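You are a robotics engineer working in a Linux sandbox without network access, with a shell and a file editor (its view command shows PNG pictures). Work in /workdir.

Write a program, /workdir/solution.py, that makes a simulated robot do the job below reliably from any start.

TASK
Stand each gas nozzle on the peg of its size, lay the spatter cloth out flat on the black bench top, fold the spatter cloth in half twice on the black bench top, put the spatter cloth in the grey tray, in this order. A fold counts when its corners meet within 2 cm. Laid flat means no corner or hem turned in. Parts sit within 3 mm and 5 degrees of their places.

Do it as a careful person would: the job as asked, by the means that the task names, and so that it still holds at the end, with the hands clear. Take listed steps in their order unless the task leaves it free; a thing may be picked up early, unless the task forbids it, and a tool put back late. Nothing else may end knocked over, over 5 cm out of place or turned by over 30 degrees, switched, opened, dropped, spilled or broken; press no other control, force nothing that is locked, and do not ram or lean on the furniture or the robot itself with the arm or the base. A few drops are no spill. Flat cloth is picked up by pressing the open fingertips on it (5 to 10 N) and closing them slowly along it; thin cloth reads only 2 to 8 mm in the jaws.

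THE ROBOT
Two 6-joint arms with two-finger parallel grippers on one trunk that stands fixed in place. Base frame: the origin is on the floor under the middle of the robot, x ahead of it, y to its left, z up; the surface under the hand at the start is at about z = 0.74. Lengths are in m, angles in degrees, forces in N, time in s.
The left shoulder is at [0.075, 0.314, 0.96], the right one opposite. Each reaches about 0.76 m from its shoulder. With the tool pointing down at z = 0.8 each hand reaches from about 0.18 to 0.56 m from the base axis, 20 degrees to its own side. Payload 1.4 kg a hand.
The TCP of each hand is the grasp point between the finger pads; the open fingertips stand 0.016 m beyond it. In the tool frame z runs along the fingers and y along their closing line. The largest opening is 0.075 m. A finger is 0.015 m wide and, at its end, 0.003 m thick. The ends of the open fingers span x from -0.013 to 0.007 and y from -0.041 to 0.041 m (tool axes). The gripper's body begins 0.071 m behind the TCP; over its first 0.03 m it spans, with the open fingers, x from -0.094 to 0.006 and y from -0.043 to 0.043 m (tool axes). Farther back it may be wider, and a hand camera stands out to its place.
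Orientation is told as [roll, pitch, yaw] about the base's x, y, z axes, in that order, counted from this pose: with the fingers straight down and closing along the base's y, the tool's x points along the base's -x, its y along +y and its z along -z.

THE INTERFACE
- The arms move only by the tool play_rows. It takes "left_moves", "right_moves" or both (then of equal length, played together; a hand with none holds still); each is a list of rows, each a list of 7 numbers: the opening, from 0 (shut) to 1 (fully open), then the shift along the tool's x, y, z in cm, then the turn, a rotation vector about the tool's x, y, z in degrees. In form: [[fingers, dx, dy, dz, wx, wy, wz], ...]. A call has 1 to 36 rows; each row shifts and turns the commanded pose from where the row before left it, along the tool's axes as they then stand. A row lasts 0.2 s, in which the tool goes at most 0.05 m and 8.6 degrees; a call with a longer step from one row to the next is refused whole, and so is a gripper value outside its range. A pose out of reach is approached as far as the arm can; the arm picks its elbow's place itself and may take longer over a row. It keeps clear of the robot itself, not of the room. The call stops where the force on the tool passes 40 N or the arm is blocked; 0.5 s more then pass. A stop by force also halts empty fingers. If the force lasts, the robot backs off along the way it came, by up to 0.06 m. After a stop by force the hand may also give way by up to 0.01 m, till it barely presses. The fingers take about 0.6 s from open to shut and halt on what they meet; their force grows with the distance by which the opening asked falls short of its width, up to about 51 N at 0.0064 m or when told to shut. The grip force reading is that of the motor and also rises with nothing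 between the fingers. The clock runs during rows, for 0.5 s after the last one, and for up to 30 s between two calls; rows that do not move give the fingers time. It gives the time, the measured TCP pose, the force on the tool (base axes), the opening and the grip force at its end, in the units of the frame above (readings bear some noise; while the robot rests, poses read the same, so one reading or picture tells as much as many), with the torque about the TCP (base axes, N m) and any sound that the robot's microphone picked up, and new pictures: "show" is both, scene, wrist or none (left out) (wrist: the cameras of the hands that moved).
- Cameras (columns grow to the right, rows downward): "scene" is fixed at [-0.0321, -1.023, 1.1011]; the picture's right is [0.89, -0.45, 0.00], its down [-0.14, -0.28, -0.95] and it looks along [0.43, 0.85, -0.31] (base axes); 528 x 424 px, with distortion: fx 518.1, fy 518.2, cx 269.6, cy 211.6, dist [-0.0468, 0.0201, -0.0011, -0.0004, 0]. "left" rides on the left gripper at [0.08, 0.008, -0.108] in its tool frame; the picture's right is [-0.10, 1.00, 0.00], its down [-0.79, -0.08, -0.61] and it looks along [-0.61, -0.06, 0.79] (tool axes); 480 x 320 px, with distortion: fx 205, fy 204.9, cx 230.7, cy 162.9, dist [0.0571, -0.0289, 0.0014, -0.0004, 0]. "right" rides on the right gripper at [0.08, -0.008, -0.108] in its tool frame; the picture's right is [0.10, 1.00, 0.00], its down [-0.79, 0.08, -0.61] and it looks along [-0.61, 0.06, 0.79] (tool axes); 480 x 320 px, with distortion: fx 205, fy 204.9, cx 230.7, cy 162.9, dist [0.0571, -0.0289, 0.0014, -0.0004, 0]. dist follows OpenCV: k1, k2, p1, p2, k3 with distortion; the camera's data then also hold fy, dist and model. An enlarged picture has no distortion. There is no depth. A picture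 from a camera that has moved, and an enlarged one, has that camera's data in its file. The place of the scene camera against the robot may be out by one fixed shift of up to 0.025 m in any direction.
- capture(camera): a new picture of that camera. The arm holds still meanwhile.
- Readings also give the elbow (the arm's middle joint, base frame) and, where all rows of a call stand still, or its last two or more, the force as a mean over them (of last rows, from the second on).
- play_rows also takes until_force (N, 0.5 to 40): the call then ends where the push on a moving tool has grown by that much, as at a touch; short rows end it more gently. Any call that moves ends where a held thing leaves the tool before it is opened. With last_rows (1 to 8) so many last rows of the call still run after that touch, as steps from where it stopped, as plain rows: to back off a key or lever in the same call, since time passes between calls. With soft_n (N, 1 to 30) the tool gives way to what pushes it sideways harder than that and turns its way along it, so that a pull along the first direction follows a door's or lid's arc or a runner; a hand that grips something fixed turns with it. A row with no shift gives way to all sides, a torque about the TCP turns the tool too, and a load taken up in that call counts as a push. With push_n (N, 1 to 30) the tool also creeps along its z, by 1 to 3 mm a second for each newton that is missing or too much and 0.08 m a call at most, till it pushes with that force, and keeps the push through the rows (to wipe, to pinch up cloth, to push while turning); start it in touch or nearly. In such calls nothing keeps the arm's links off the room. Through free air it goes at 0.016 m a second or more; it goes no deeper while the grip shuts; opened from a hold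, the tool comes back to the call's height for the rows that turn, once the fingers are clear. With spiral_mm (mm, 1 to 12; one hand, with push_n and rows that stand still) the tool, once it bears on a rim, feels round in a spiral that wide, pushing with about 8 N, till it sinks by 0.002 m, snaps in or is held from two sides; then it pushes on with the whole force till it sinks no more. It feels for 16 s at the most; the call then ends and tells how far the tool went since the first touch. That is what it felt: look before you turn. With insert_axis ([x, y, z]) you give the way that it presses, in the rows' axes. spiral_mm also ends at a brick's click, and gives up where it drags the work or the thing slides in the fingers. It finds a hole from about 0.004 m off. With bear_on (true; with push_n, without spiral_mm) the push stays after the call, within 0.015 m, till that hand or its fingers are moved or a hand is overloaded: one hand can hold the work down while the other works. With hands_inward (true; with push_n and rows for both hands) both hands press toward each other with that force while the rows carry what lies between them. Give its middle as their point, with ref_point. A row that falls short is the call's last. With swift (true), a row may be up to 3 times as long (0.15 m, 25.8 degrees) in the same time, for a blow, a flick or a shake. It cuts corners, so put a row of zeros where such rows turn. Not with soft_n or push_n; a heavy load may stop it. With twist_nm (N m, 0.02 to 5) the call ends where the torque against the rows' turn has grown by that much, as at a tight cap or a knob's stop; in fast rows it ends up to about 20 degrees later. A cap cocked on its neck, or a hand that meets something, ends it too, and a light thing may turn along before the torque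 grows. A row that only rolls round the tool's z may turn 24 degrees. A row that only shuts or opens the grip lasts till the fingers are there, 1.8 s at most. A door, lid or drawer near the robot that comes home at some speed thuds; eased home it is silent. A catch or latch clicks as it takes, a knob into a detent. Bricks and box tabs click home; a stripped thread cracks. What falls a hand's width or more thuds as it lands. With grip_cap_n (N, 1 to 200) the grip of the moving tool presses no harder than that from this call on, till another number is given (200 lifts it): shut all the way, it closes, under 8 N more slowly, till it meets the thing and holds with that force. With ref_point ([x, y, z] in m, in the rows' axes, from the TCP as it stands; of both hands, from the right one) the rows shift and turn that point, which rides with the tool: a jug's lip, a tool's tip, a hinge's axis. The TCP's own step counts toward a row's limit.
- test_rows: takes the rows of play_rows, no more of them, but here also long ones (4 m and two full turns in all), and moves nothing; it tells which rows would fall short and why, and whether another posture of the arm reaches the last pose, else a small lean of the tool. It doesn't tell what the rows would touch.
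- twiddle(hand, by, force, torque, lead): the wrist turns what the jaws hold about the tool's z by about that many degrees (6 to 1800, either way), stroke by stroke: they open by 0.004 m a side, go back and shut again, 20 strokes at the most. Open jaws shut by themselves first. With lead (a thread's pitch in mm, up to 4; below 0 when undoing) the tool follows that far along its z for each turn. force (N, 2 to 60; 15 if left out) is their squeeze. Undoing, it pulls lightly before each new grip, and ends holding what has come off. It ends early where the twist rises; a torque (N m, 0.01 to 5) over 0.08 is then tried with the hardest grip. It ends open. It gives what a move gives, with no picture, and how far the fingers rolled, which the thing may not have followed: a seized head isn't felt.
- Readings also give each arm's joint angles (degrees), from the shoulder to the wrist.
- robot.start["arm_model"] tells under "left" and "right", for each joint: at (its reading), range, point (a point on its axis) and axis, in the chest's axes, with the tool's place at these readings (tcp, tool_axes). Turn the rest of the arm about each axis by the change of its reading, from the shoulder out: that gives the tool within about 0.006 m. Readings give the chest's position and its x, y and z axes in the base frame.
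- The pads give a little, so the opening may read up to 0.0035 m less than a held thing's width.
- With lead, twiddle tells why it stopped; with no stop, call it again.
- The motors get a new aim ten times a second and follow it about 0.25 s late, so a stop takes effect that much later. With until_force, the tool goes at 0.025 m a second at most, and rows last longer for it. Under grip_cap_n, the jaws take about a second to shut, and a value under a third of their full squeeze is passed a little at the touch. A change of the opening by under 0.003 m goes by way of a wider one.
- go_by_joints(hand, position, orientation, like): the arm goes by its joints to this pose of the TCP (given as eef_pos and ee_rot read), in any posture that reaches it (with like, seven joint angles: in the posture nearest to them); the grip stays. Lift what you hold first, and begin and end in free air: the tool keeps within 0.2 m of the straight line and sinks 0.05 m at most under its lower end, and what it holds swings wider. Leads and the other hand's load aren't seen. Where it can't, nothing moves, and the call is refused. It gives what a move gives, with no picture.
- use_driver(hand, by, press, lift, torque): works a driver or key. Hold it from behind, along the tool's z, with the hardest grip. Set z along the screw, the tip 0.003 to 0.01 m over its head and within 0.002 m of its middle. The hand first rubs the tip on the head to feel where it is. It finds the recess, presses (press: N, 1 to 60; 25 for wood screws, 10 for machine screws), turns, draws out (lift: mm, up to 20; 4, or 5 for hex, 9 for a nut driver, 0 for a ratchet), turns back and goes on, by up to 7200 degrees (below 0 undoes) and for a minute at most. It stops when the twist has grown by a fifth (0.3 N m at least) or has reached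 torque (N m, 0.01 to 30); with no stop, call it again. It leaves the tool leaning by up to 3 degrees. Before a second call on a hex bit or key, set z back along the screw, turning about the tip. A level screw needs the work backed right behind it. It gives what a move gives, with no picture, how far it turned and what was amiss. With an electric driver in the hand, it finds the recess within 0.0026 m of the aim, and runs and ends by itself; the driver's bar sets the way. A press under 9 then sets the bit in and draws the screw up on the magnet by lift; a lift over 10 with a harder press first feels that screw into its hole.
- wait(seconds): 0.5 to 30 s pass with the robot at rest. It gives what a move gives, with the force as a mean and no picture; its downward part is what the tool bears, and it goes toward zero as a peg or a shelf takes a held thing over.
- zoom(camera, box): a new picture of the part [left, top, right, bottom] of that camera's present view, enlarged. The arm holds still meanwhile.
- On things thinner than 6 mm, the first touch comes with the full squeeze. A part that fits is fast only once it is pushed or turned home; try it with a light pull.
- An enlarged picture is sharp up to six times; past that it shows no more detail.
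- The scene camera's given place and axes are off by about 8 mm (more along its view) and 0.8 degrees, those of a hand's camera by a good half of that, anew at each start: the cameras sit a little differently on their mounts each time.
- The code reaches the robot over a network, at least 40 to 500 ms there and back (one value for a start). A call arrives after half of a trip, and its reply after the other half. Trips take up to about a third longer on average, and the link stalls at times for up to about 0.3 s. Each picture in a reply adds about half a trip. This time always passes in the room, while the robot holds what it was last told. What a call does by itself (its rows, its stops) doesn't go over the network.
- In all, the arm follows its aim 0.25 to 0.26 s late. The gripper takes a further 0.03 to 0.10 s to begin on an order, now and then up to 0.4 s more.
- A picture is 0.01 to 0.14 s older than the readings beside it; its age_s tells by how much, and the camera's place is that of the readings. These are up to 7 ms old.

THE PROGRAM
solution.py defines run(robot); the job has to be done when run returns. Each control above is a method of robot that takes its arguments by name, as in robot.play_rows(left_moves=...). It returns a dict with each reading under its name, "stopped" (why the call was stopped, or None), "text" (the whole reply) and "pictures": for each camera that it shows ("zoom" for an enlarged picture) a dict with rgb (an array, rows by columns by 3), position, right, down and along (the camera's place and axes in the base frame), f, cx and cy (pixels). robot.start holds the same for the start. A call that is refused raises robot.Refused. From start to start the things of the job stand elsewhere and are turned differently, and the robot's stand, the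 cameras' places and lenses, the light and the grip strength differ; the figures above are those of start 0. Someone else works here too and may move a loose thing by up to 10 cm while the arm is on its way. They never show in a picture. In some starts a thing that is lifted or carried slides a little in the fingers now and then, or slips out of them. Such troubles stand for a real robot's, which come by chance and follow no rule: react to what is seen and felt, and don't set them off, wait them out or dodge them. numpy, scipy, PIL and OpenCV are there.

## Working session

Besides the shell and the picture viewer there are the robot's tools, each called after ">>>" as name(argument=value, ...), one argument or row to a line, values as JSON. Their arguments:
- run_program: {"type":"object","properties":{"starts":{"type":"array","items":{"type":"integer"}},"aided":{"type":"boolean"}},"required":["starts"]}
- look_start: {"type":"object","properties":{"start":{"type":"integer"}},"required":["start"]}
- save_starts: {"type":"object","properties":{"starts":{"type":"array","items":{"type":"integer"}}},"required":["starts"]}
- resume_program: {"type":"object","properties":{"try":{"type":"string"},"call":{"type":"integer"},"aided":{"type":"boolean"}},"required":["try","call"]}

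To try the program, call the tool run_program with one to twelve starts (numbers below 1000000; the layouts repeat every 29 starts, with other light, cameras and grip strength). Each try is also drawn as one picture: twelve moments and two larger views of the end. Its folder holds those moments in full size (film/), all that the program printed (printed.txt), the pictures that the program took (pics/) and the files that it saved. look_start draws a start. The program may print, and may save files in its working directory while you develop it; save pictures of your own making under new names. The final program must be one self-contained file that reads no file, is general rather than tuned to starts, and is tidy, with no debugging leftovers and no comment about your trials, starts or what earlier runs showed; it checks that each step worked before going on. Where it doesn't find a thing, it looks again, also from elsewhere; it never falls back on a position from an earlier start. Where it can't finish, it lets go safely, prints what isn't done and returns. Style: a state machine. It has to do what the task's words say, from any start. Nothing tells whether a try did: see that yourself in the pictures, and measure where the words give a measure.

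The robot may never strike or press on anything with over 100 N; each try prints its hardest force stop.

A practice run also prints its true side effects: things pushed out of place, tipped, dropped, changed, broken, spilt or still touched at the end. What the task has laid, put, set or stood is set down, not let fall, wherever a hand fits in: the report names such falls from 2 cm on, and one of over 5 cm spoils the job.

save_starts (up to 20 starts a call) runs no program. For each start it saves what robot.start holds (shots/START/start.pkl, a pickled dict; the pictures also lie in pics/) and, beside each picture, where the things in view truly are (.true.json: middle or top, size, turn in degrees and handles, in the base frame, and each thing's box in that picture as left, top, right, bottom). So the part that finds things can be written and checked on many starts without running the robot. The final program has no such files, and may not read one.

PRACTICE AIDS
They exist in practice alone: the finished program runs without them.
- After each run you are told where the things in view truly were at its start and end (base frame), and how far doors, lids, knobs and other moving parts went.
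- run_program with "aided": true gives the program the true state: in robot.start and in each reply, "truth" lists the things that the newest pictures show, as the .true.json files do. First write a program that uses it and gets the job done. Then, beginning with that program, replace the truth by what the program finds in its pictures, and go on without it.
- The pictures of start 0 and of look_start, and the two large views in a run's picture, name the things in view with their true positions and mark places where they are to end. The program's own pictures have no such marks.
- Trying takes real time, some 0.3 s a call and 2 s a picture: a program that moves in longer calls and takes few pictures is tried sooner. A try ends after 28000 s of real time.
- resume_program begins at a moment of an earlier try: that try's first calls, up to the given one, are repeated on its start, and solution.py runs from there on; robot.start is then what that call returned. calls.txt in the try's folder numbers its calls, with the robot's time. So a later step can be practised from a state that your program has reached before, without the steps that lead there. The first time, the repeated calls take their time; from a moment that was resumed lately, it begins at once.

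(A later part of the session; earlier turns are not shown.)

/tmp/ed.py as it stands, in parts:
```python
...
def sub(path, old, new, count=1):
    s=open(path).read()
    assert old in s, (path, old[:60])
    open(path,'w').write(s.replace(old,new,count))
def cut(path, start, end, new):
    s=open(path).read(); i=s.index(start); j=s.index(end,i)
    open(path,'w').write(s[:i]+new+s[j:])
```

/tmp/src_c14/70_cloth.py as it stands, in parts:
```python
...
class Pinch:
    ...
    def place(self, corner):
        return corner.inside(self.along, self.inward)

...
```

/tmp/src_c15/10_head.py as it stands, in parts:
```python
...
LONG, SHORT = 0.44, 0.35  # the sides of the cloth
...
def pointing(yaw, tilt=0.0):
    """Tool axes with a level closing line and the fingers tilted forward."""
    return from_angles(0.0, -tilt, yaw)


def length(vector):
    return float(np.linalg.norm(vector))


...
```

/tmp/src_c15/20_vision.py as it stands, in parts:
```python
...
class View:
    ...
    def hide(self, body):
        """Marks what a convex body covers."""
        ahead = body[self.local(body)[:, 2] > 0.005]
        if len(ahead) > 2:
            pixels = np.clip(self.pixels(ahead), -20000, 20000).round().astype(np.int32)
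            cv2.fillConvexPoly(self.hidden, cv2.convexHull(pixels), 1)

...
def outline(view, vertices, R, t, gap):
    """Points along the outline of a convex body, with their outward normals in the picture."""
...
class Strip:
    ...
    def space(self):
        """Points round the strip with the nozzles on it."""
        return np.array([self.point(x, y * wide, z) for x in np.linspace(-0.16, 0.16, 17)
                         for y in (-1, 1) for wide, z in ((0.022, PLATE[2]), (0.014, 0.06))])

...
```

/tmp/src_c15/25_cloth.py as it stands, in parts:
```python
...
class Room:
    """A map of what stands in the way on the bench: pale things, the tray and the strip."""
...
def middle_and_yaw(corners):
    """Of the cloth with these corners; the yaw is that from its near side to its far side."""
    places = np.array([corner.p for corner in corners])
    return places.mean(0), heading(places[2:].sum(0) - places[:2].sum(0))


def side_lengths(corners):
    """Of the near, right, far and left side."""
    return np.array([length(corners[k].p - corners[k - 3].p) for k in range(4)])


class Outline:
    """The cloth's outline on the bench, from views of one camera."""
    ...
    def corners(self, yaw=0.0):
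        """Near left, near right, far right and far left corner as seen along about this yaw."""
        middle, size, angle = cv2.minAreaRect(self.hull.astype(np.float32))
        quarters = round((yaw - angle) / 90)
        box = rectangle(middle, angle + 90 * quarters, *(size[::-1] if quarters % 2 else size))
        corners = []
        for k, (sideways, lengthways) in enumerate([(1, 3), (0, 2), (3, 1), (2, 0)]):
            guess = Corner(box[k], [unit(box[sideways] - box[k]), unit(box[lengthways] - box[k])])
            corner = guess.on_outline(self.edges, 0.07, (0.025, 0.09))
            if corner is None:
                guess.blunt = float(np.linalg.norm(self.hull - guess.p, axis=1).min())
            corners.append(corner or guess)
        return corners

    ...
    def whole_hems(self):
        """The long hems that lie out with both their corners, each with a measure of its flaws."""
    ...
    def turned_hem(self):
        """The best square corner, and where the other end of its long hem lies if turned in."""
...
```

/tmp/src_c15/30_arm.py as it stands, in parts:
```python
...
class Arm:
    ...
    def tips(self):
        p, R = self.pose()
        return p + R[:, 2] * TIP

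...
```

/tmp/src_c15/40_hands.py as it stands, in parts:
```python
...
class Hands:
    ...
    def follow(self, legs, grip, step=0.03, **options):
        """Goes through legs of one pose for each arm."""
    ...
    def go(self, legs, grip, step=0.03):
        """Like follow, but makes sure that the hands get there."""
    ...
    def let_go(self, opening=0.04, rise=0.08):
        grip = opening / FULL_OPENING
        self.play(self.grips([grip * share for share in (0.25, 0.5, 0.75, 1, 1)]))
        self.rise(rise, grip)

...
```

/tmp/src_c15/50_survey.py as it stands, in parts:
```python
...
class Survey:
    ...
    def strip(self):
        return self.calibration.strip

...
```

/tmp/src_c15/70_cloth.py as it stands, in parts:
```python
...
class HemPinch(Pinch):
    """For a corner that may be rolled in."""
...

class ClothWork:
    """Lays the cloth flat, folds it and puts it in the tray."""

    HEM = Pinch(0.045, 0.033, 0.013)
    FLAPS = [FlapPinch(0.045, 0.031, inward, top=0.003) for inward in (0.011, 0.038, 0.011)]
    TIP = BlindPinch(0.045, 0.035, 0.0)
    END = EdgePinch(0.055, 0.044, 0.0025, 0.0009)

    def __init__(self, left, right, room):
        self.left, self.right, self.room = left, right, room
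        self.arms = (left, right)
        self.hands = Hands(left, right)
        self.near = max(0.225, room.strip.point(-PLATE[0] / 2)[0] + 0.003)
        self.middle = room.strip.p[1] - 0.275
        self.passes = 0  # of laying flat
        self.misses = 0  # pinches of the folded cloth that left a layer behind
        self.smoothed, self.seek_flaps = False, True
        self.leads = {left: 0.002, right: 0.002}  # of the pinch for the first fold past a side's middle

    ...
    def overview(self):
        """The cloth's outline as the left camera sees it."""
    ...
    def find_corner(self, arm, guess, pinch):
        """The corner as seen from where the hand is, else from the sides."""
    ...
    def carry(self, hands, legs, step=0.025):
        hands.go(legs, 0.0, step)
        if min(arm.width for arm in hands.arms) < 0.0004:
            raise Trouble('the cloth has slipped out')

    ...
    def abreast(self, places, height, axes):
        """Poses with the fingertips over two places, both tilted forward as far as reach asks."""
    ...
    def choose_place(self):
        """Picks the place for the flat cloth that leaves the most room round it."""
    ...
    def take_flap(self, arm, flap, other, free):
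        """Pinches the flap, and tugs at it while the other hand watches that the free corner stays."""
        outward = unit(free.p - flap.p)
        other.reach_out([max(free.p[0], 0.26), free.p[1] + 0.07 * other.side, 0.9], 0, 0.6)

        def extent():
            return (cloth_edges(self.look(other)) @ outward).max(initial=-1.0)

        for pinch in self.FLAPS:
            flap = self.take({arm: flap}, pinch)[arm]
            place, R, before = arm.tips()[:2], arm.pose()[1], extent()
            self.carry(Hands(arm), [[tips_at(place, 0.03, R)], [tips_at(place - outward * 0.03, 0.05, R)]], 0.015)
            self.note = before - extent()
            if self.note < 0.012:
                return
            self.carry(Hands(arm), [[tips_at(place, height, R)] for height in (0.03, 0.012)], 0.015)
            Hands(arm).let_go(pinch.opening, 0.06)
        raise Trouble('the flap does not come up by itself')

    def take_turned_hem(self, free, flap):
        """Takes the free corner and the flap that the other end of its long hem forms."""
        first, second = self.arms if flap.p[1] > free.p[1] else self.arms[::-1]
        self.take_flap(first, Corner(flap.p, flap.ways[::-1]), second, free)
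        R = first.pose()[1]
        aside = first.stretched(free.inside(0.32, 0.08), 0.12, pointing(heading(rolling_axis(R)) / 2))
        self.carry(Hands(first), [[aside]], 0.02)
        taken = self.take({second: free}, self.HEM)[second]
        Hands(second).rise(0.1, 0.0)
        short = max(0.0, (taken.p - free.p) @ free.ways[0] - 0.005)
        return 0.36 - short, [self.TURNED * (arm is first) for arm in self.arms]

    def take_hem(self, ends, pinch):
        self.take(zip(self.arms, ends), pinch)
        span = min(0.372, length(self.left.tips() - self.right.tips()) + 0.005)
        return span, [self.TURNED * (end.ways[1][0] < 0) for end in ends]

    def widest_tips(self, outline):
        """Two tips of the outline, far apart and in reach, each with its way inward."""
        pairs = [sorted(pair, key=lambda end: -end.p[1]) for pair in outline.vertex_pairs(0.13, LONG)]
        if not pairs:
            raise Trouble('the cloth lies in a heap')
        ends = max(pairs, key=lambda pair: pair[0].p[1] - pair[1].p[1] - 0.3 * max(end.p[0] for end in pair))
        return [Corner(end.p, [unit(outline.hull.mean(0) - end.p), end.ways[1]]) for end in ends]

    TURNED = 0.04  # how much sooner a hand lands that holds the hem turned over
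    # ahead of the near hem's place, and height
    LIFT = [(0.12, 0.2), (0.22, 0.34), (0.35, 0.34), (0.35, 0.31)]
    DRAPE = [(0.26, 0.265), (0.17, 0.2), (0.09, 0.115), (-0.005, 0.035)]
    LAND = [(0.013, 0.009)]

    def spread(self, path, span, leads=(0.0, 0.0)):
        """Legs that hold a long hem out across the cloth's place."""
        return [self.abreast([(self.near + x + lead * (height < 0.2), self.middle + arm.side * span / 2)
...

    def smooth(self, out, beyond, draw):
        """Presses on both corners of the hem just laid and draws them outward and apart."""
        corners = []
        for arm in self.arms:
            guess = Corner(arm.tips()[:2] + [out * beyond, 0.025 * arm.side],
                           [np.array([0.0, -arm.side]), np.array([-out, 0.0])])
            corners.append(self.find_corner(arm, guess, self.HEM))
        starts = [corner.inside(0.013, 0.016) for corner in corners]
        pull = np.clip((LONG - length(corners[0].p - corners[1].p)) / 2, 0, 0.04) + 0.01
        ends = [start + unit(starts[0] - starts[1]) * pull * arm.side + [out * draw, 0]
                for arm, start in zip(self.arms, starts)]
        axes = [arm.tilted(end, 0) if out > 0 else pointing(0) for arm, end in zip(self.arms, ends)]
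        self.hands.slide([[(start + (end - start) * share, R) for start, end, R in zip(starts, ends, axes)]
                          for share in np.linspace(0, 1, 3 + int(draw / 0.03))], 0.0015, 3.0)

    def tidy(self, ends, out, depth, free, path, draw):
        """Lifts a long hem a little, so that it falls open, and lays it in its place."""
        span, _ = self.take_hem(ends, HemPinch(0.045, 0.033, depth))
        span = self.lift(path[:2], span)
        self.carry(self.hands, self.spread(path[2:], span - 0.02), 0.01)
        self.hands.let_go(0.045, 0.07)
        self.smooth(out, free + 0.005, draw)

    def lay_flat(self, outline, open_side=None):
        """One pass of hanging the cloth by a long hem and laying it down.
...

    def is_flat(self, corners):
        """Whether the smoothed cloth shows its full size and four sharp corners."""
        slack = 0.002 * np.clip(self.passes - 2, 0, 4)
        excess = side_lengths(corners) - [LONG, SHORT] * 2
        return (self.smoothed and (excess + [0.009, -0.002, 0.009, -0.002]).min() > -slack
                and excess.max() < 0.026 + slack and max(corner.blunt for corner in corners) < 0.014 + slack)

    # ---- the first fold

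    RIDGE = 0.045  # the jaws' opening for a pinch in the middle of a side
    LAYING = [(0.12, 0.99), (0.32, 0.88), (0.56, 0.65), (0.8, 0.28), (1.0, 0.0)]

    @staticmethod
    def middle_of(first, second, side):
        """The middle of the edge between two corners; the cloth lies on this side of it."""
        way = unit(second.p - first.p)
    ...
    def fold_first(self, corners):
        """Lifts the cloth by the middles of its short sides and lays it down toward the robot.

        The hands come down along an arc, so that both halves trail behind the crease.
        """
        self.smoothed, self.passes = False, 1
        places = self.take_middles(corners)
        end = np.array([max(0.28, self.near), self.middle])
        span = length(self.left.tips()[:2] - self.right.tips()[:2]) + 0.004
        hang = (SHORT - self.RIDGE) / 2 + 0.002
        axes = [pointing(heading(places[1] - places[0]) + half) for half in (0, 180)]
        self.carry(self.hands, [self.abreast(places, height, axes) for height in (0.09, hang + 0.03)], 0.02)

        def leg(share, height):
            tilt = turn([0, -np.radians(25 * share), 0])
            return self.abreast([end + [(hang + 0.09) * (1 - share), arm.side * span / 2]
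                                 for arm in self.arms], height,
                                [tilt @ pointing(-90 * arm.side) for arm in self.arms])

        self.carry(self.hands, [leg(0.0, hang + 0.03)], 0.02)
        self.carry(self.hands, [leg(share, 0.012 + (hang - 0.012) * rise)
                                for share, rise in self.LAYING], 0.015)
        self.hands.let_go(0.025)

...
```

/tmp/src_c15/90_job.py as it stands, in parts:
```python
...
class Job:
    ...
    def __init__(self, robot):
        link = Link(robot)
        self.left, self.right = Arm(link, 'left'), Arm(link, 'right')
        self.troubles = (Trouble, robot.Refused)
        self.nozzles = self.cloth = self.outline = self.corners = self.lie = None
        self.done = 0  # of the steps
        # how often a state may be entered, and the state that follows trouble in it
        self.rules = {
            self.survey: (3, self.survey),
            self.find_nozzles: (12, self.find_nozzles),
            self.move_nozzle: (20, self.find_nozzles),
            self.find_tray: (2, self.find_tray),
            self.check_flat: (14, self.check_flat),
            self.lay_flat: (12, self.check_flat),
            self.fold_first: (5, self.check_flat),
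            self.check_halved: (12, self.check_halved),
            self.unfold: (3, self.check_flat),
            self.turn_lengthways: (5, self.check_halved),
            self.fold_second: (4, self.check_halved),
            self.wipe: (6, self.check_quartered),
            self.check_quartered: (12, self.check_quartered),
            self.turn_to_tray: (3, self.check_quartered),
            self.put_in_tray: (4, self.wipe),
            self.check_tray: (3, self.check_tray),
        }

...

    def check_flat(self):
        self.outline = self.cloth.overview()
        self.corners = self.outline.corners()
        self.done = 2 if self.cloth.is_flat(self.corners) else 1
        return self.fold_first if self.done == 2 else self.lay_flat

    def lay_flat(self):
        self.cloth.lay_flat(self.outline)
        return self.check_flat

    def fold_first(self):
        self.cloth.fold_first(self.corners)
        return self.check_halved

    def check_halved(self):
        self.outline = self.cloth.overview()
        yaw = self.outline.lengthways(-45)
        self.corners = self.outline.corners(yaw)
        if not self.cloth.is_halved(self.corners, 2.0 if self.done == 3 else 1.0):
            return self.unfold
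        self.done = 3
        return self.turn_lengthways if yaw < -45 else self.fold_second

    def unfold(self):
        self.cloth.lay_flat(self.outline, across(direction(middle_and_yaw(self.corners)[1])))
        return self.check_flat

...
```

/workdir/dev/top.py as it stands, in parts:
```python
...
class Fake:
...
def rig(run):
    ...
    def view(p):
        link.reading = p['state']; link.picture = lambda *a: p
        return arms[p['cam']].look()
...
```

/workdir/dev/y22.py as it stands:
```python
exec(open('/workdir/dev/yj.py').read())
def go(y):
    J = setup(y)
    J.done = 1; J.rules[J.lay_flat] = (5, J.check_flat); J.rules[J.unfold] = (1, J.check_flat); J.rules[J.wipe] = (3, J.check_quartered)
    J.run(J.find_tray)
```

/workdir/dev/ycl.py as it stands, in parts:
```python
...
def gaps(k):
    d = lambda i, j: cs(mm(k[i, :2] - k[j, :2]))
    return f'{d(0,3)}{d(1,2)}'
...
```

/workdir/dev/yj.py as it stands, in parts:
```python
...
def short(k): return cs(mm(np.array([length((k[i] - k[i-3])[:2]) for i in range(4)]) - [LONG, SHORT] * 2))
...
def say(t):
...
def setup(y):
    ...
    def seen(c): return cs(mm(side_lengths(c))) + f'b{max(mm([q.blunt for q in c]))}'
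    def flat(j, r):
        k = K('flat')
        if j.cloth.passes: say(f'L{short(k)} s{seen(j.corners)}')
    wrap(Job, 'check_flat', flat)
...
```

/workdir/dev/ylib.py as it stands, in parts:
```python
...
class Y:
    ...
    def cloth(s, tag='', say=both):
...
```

```bash
cd /workdir; cat /tmp/ed.py; python - <<'E'
exec(open('/tmp/ed.py').read())
f='src/70_cloth.py'
sub(f,'''        self.passes = 0  # of laying flat
        self.misses = 0  # pinches of the folded cloth that left a layer behind
        self.smoothed, self.seek_flaps = False, True
''','''        self.passes = []  # what has been done so far to lay the cloth flat
        self.misses = 0  # pinches of the folded cloth that left a layer behind
        self.seek_flaps = True
''')
sub(f,'''            self.note = before - extent()
            if self.note < 0.012:
''','''            if before - extent() < 0.012:
''')
sub(f,'''class ClothWork:
''','''class Hold:
    """A long hem in both hands: their distance, their yaws and how much sooner each lands."""

    def __init__(self, span, yaws=(0.0, 0.0), leads=(0.0, 0.0)):
        self.span, self.yaws, self.leads = span, yaws, leads


class ClothWork:
''')
sub(f,'''        return 0.36 - short, [self.TURNED * (arm is first) for arm in self.arms]
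''','''        turned = np.array([arm is first for arm in self.arms])
        return Hold(0.36 - short, turned * self.TWIST * first.side, turned * self.TURNED)
''')
sub(f,'''        return span, [self.TURNED * (end.ways[1][0] < 0) for end in ends]
''','''        return Hold(span)
''')
cut(f,'    TURNED = 0.04','    def smooth(self','''    TURNED, TWIST = 0.04, 55  # the lead and the yaw of a hand that holds its corner turned over
    # ways of a held hem: ahead of the near hem's place, and height; the last leg lands it
    DRAPE = [(0.12, 0.2), (0.22, 0.34), (0.35, 0.34), (0.35, 0.31),
             (0.26, 0.265), (0.17, 0.2), (0.09, 0.115), (-0.005, 0.035), (0.013, 0.009)]
    NEAR_LIFT = [(0.04, 0.11), (-0.005, 0.035), (0.013, 0.009)]
    FAR_LIFT = [(0.33, 0.08), (0.305, 0.049), (0.285, 0.009)]

    def held_out(self, path, hold):
        """Legs that hold a long hem out across the cloth's place."""
        return [self.abreast([(self.near + x + lead * (height < 0.2), self.middle + arm.side * hold.span / 2)
                              for arm, lead in zip(self.arms, hold.leads)],
                             height, [pointing(yaw) for yaw in hold.yaws])
                for x, height in path]

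    def lay(self, path, hold):
        """Takes the held hem along its way, no wider than the cloth allows, and lets go.

        The hands land moving inward, so that the corners beyond the fingers trail outward.
        """
        self.hands.follow(self.held_out(path[:1], hold), 0.0)
        allowed = length(self.left.tips() - self.right.tips())
        if allowed < hold.span - 0.02:
            hold.span = allowed - 0.01
        if len(path) > 5:
            self.carry(self.hands, self.held_out(path[1:4], hold), 0.03)
        self.carry(self.hands, self.held_out(path[4 if len(path) > 5 else 1:-1], hold), 0.022)
        hold.span -= 0.02
        self.carry(self.hands, self.held_out(path[-1:], hold), 0.01)
        self.hands.let_go(0.045, 0.07)

''')
sub(f,'''    def smooth(self, out, beyond, draw):''','''    def smooth(self, out, beyond):''')
sub(f,'''            corners.append(self.find_corner(arm, guess, self.HEM))''','''            corners.append(self.find_corner(arm, guess, self.NEAR_HEM))''')
sub(f,'''+ [out * draw, 0]''','''+ [out * 0.012, 0]''')
sub(f,'''for share in np.linspace(0, 1, 3 + int(draw / 0.03))], 0.0015, 3.0)''','''for share in (0.0, 0.5, 1.0)], 0.0015, 3.0)''')
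cut(f,'    def tidy(self','    # ---- the first fold','''    def spread_out(self, outline, open_side=None):
        """Hangs the cloth by a long hem and lays it down toward the robot.

        Of a folded cloth, the hem on its open side is taken; else a hem that faces the robot.
        """
        self.choose_place()
        self.passes.append('spread')
        facing = np.array([-1.0, 0.0]) if open_side is None else open_side
        hems = [(flaw, ends) for flaw, ends in outline.whole_hems() if ends[0].ways[1] @ facing < 0.5]
        turned = outline.turned_hem()
        if hems:
            hold = self.take_hem(min(hems, key=lambda hem: hem[0])[1], self.HEM)
        elif turned and self.seek_flaps:
            self.seek_flaps = False
            hold = self.take_turned_hem(*turned)
        else:
            hold = self.take_hem(self.widest_tips(outline), self.TIP)
        self.seek_flaps = True
        self.lay(self.DRAPE, hold)

    def lay_near_hem(self, corners):
        """Lifts the near hem, so that it falls open and draws the cloth taut, and smooths it."""
        path = self.DRAPE if self.passes[-1:] in ([], ['spread']) else self.NEAR_LIFT
        self.choose_place()
        self.lay(path, self.take_hem(corners[:2], self.NEAR_HEM))
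        self.passes.append('near')
        self.smooth(-1, 0.02)

    def lay_far_hem(self, corners):
        """Lifts the far hem a little, so that what is tucked under falls out, and smooths it."""
        self.passes.append('far')
        self.lay(self.FAR_LIFT, self.take_hem(corners[:1:-1], self.FAR_HEM))
        self.smooth(1, 0.065)

    @staticmethod
    def is_spread(outline, corners):
        """Whether the cloth lies open and square to the robot, whatever its hems do."""
        lacks = [LONG, SHORT] * 2 - side_lengths(corners)
        return (-0.04 < lacks.min() and lacks.max() < 0.15 and outline.area > 0.72 * LONG * SHORT
                and abs(middle_and_yaw(corners)[1]) < 30)

    def flaws(self, corners):
        """Whether the near hem, the far hem and the short sides show a turned-in part or a ridge."""
        slack = 0.002 * np.clip(len(self.passes) - 2, 0, 6)
        excess = side_lengths(corners) - [LONG, SHORT] * 2
        wrong = (excess < np.array([-0.009, 0.002] * 2) - slack) | (excess > 0.026 + slack)
        blunt = [corner.blunt > 0.014 + slack for corner in corners]
        return wrong[0] or any(blunt[:2]), wrong[2] or any(blunt[2:]), wrong[1] or wrong[3]

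    def is_flat(self, corners):
        return self.passes[-1:] == ['near'] and not any(self.flaws(corners))

    def far_hem_is_due(self, corners):
        near, far, _ = self.flaws(corners)
        return self.passes[-2:] == ['near'] * 2 or (self.passes[-1:] == ['near'] and (far or not near))

''')
sub(f,'''    FLAPS = [''','''    NEAR_HEM, FAR_HEM = HemPinch(0.045, 0.033, 0.013), HemPinch(0.045, 0.033, 0.04)
    FLAPS = [''')
sub(f,'''        self.smoothed, self.passes = False, 1
''','''        self.passes = ['spread']
''')
f='src/25_cloth.py'
sub(f,'''                guess.blunt = float(np.linalg.norm(self.hull - guess.p, axis=1).min())
''','''                gaps = np.linalg.norm(self.hull - guess.p, axis=1)
                guess.p, guess.blunt = self.hull[gaps.argmin()], float(gaps.min())
''')
f='src/90_job.py'
sub(f,'''            self.check_flat: (14, self.check_flat),
            self.lay_flat: (12, self.check_flat),
''','''            self.check_flat: (24, self.check_flat),
            self.spread_out: (7, self.check_flat),
            self.lay_near_hem: (12, self.check_flat),
            self.lay_far_hem: (5, self.check_flat),
''')
cut(f,'    def check_flat(self):','    def fold_first(self):','''    def check_flat(self):
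        self.outline = self.cloth.overview()
        self.corners, self.done = self.outline.corners(), 1
        if not self.cloth.is_spread(self.outline, self.corners):
            return self.spread_out
        if not self.cloth.is_flat(self.corners):
            return self.lay_far_hem if self.cloth.far_hem_is_due(self.corners) else self.lay_near_hem
        self.done = 2
        return self.fold_first

    def spread_out(self):
        self.cloth.spread_out(self.outline)
        return self.check_flat

    def lay_near_hem(self):
        self.cloth.lay_near_hem(self.corners)
        return self.check_flat

    def lay_far_hem(self):
        self.cloth.lay_far_hem(self.corners)
        return self.check_flat

''')
sub(f,'self.cloth.lay_flat(self.outline, across','self.cloth.spread_out(self.outline, across')
E
cat dev/top.py | head -40; cat dev/ylib.py | head -70
```

```text
import re
def sub(path, old, new, count=1):
    s=open(path).read()
    assert old in s, (path, old[:60])
    open(path,'w').write(s.replace(old,new,count))
def cut(path, start, end, new):
    s=open(path).read(); i=s.index(start); j=s.index(end,i)
    open(path,'w').write(s[:i]+new+s[j:])
# top.py out cols run=#n,n ... : rectified views with true corners
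import sys; exec(open('/workdir/dev/lib.py').read())
import re
class Fake:
    def __init__(s, P): s.P = P; s.start = dict(START0, **P[0]['state']); s.start['arm_model'] = START0['arm_model']
def rig(run):
    P = pickle.load(open(f'/workdir/runs/{run}/log.pkl', 'rb')); k = int(run.split('start')[-1])
    cal = glob.glob(f'/workdir/runs/{run}/cal.pkl') or sorted(glob.glob(f'/workdir/runs/*_start{k}/cal.pkl'))
    cal = pickle.load(open(cal[-1], 'rb')); link = Link(Fake(P)); arms = {}
    for h, off, sh in (('left', cal[0], cal[1]), ('right', cal[2], cal[3])):
        p = next(p for p in P if p['cam'] == h and p['box'] is None); link.reading = p['state']; link.picture = lambda *a, p=p: p
        arms[h] = Arm(link, h); arms[h].offsets, arms[h].shift = off, sh
    def view(p):
        link.reading = p['state']; link.picture = lambda *a: p
        return arms[p['cam']].look()
    return P, view, arms, Strip(*cal[4])
def truth(P, n):
    for p in sorted(P, key=lambda p: abs(p['n'] - n + .1)):
        for t in p['truth'] or []:
            if 'own_corners' in t: return np.array(t['own_corners'])
if __name__ == '__main__':
    ims = []
    for a in sys.argv[3:]:
        run, sel = a.split('='); P, view, _, _ = rig(run)
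        for p in P:
            if p['n'] in map(int, sel[1:].split(',')) and p['cam'] != 'scene':
                v = view(p); K = truth(P, p['n']); y0 = round(K[1, 1] - .23, 2)
                g = Grid((.26, y0), (.68, y0 + .3), .001); im, seen = v.from_above(v.rgb, g, .745); im = im.copy(); im[~seen] //= 4
                for x in np.arange(.3, .68, .05): im[int(g.cell([[x, 0]])[0][0]), ::4] = 255
                for i, q in enumerate(K): cv2.circle(im, tuple(g.cell(q[None, :2])[0][::-1].round().astype(int).tolist()), 3, [(255,0,0),(0,255,0),(0,255,255),(255,0,255)][i], -1)
                ims.append(label(np.ascontiguousarray(im[::-1, ::-1]), f"{run.split('start')[-1]} #{p['n']} {p['cam'][0]}"))
    mont(ims, int(sys.argv[2]), f'/workdir/view/{sys.argv[1]}.png', 1)

import glob, re
def mm(v): return (np.array(v, float) * 1000).round().astype(int).tolist()
def m1(v): return (np.array(v, float) * 1000).round(1).tolist()
def wrap(cls, name, after=None, before=None):
    f = getattr(cls, name)
    def g(self, *a, **k):
        if before: before(self, *a, **k)
        r = f(self, *a, **k)
        if after: after(self, r, *a, **k)
        return r
    g.__name__ = name; setattr(cls, name, g)
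class Y:
    def __init__(s, robot):
        s.spy = Spy(robot)
        s.k = int(re.findall(r'start(\d+)', os.getcwd())[-1])
    def calibrate(s):
        old = sorted(glob.glob(f'/workdir/runs/*_start{s.k}/cal.pkl'))
        if old:
            s.L.offsets, s.L.shift, s.R.offsets, s.R.shift, pose = pickle.load(open(old[-1], 'rb')); s.strip = Strip(*pose)
        else:
            v = Survey(s.L, s.R); v.make(); s.strip = v.strip
            pickle.dump((s.L.offsets, s.L.shift, s.R.offsets, s.R.shift, s.strip.pose), open('cal.pkl', 'wb'))
        s.room = Room(s.strip)
    def cloth(s, tag='', say=both):
        s.link.picture('scene'); c = s.spy.thing('spatter'); k = np.array(c['own_corners'])
        d = lambda i, j: mm(k[i, :2] - k[j, :2])
        if tag.startswith('f1'): t = f'gaps {d(0,3)} {d(1,2)}'
        elif tag.startswith('f2'): t = f'max {max(mm([length(a-b) for a in k for b in k]))} 0-1 {d(0,1)} 3-2 {d(3,2)} 0-3 {d(0,3)} 1-2 {d(1,2)}'
        else: t = f'sides {mm([length(k[i] - k[i-3]) for i in range(4)])} c0 {mm(k[0]-[0,0,.74])}'
        say(f'#{s.spy.n}', tag, t, c['lies_open'], mm(c['top_z'] - .74)); log('   corners', mm(k))
        return k
def run(robot):
    global y
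    y = Y(robot)
    try: go(y)
    except Trouble as t: both(f'#{y.spy.n} TROUBLE', t); log(traceback.format_exc())
    except Exception: both(traceback.format_exc()[-900:])
    y.spy.save(); both('real', round(time.time() - T0))
def pinch_note(h, r, goals, *a, **k):
    both(f'#{y.spy.n} pinch', [(arm.name[0], m1(arm.width)) for arm in h.arms])
    log('   tips off', [mm(arm.tips() - at(g[0], BENCH)) for arm, g in zip(h.arms, goals)])
wrap(Hands, 'pinch', pinch_note)
```

```bash
cd /workdir; python - <<'E'
exec(open('/tmp/ed.py').read())
f='src/70_cloth.py'
cut(f,'    # ways of a held hem','    def held_out','''    # ways of a held hem in stages: ahead of the near hem's place, and height
    DRAPE = [[(0.12, 0.2)], [(0.22, 0.34), (0.35, 0.34), (0.35, 0.31)],
             [(0.26, 0.265), (0.17, 0.2), (0.09, 0.115), (-0.005, 0.035)], [(0.013, 0.009)]]
    NEAR_LIFT = [[(0.04, 0.11)], [(-0.005, 0.035)], [(0.013, 0.009)]]
    FAR_LIFT = [[(0.33, 0.08)], [(0.305, 0.049)], [(0.285, 0.009)]]

''')
cut(f,'        self.hands.follow(self.held_out(path[:1]','        self.hands.let_go(0.045, 0.07)','''        self.hands.follow(self.held_out(way[0], hold), 0.0)
        allowed = length(self.left.tips() - self.right.tips())
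        if allowed < hold.span - 0.02:
            hold.span = allowed - 0.01
        for stage in way[1:-1]:
            self.carry(self.hands, self.held_out(stage, hold), 0.023)
        hold.span -= 0.02
        self.carry(self.hands, self.held_out(way[-1], hold), 0.01)
''')
sub(f,'def lay(self, path, hold)','def lay(self, way, hold)')
sub(f,'''        path = self.DRAPE if self.passes[-1:] in ([], ['spread']) else self.NEAR_LIFT
        self.choose_place()
        self.lay(path, self.take_hem(corners[:2], self.NEAR_HEM))
        self.passes.append('near')
''','''        way = self.DRAPE if self.passes[-1:] in ([], ['spread']) else self.NEAR_LIFT
        self.passes.append('near')
        self.choose_place()
        self.lay(way, self.take_hem(corners[:2], self.NEAR_HEM))
''')
E
cat > /tmp/t1.py <<'E'
import sys; sys.argv=['x']; __name__='t'
exec(open('/workdir/dev/top.py').read())
for run in sorted(glob.glob('/workdir/runs/081_*')):
    run=run.split('/')[-1]; P,view,arms,strip=rig(run); room=Room(strip)
    C=ClothWork(arms['left'],arms['right'],room); out=[]
    for i,p in enumerate(P):
        if p['cam']=='left' and p['box'] is None and p['state']['left_eef_pos'][2]>.97 and p['n']>3:
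            v=view(p); v.hide(strip.space()); o=Outline([v])
            if o.found: c=o.corners(); out.append(f"{o.area/LONG/SHORT:.2f}{'S' if C.is_spread(o,c) else '-'}{'' if o.whole else '?'}")
    ok=[]
    for yaw in (55,65,-55):
        try:
            for st in C.DRAPE: C.held_out(st,Hold(.36,(max(yaw,0),min(yaw,0)),(.04,0)))
            ok.append(1)
        except Trouble: ok.append(0)
    print(run[4:],round(C.near,3),round(C.middle,3),ok,' '.join(out))
E
python /tmp/t1.py
```

```text
start0 0.293 -0.021 [1, 1, 1] 0.61- 1.03S? 0.85-? 0.78S? 0.82-? 1.06S? 0.85S? 1.05S 1.04S 0.97S
start1 0.25 0.029 [1, 1, 1] 0.59- 0.94S 0.99S 0.95S 1.07S 1.04S 0.94S 1.06S
start10 0.295 -0.019 [1, 1, 1] 0.59- 1.04S? 0.83S? 0.74S? 0.80-? 1.05S 1.03S 1.01S? 0.83S? 0.77S? 0.73-? 1.05S
start13 0.287 0.139 [1, 1, 1] 0.56-
start14 0.225 0.034 [1, 1, 1] 0.57- 0.97S 0.97S 1.04S 0.99S 1.00S
start16 0.299 0.034 [1, 1, 1] 0.58- 1.07S? 0.91-? 0.83S? 0.80-? 1.06S? 0.86S? 0.81S? 0.83-? 1.02S 0.98S 1.01S
start17 0.242 -0.066 [1, 1, 1] 0.58- 1.03S 1.03S? 0.92S? 0.94S? 0.89S? 1.03S 0.96S 0.90S 1.07S? 0.95S?
start2 0.246 -0.02 [1, 1, 1] 0.59- 1.01S 1.04S 1.05S 1.03S 1.05S
start21 0.293 0.133 [1, 1, 1] 0.58- 0.52-? 0.40-? 0.41-? 0.51- 0.53- 0.60-
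start3 0.292 0.082 [1, 1, 1] 0.59- 0.89S 0.92S? 0.74S? 0.70-?
start5 0.3 -0.022 [1, 1, 1] 0.59- 0.96S? 0.77-? 0.73S? 0.72-? 0.99S? 0.80-? 0.74S? 0.79-?
start6 0.299 0.08 [1, 1, 1] 0.57- 0.98S
```

```bash
cd /workdir; python - <<'E'
exec(open('/tmp/ed.py').read())
sub('src/70_cloth.py','outline.area > 0.72','outline.area > 0.75')
sub('dev/yj.py',"say(f'L{short(k)} s{seen(j.corners)}')","say(f'{j.cloth.passes[-1][0]} L{short(k)} s{seen(j.corners)}')")
open('dev/y22.py','w').write('''exec(open('/workdir/dev/yj.py').read())
def go(y):
    J = setup(y)
    if y.k in (1, 5, 17, 26): ClothWork.TWIST = 0
    J.done = 1; J.rules[J.spread_out] = (3, J.check_flat); J.rules[J.lay_near_hem] = (5, J.check_flat); J.rules[J.lay_far_hem] = (2, J.check_flat)
    J.rules[J.unfold] = (1, J.check_flat); J.rules[J.wipe] = (3, J.check_quartered); J.rules[J.fold_first] = (2, J.check_flat)
    J.run(J.find_tray)
''')
E
dev/y.sh dev/y22.py; python dev/lint.py solution.py
```

```text
attr read 2610
name setup 2612
attr L 2588
attr L 2586
attr L 2586
attr L 2589
attr L 2589
global setup go
```

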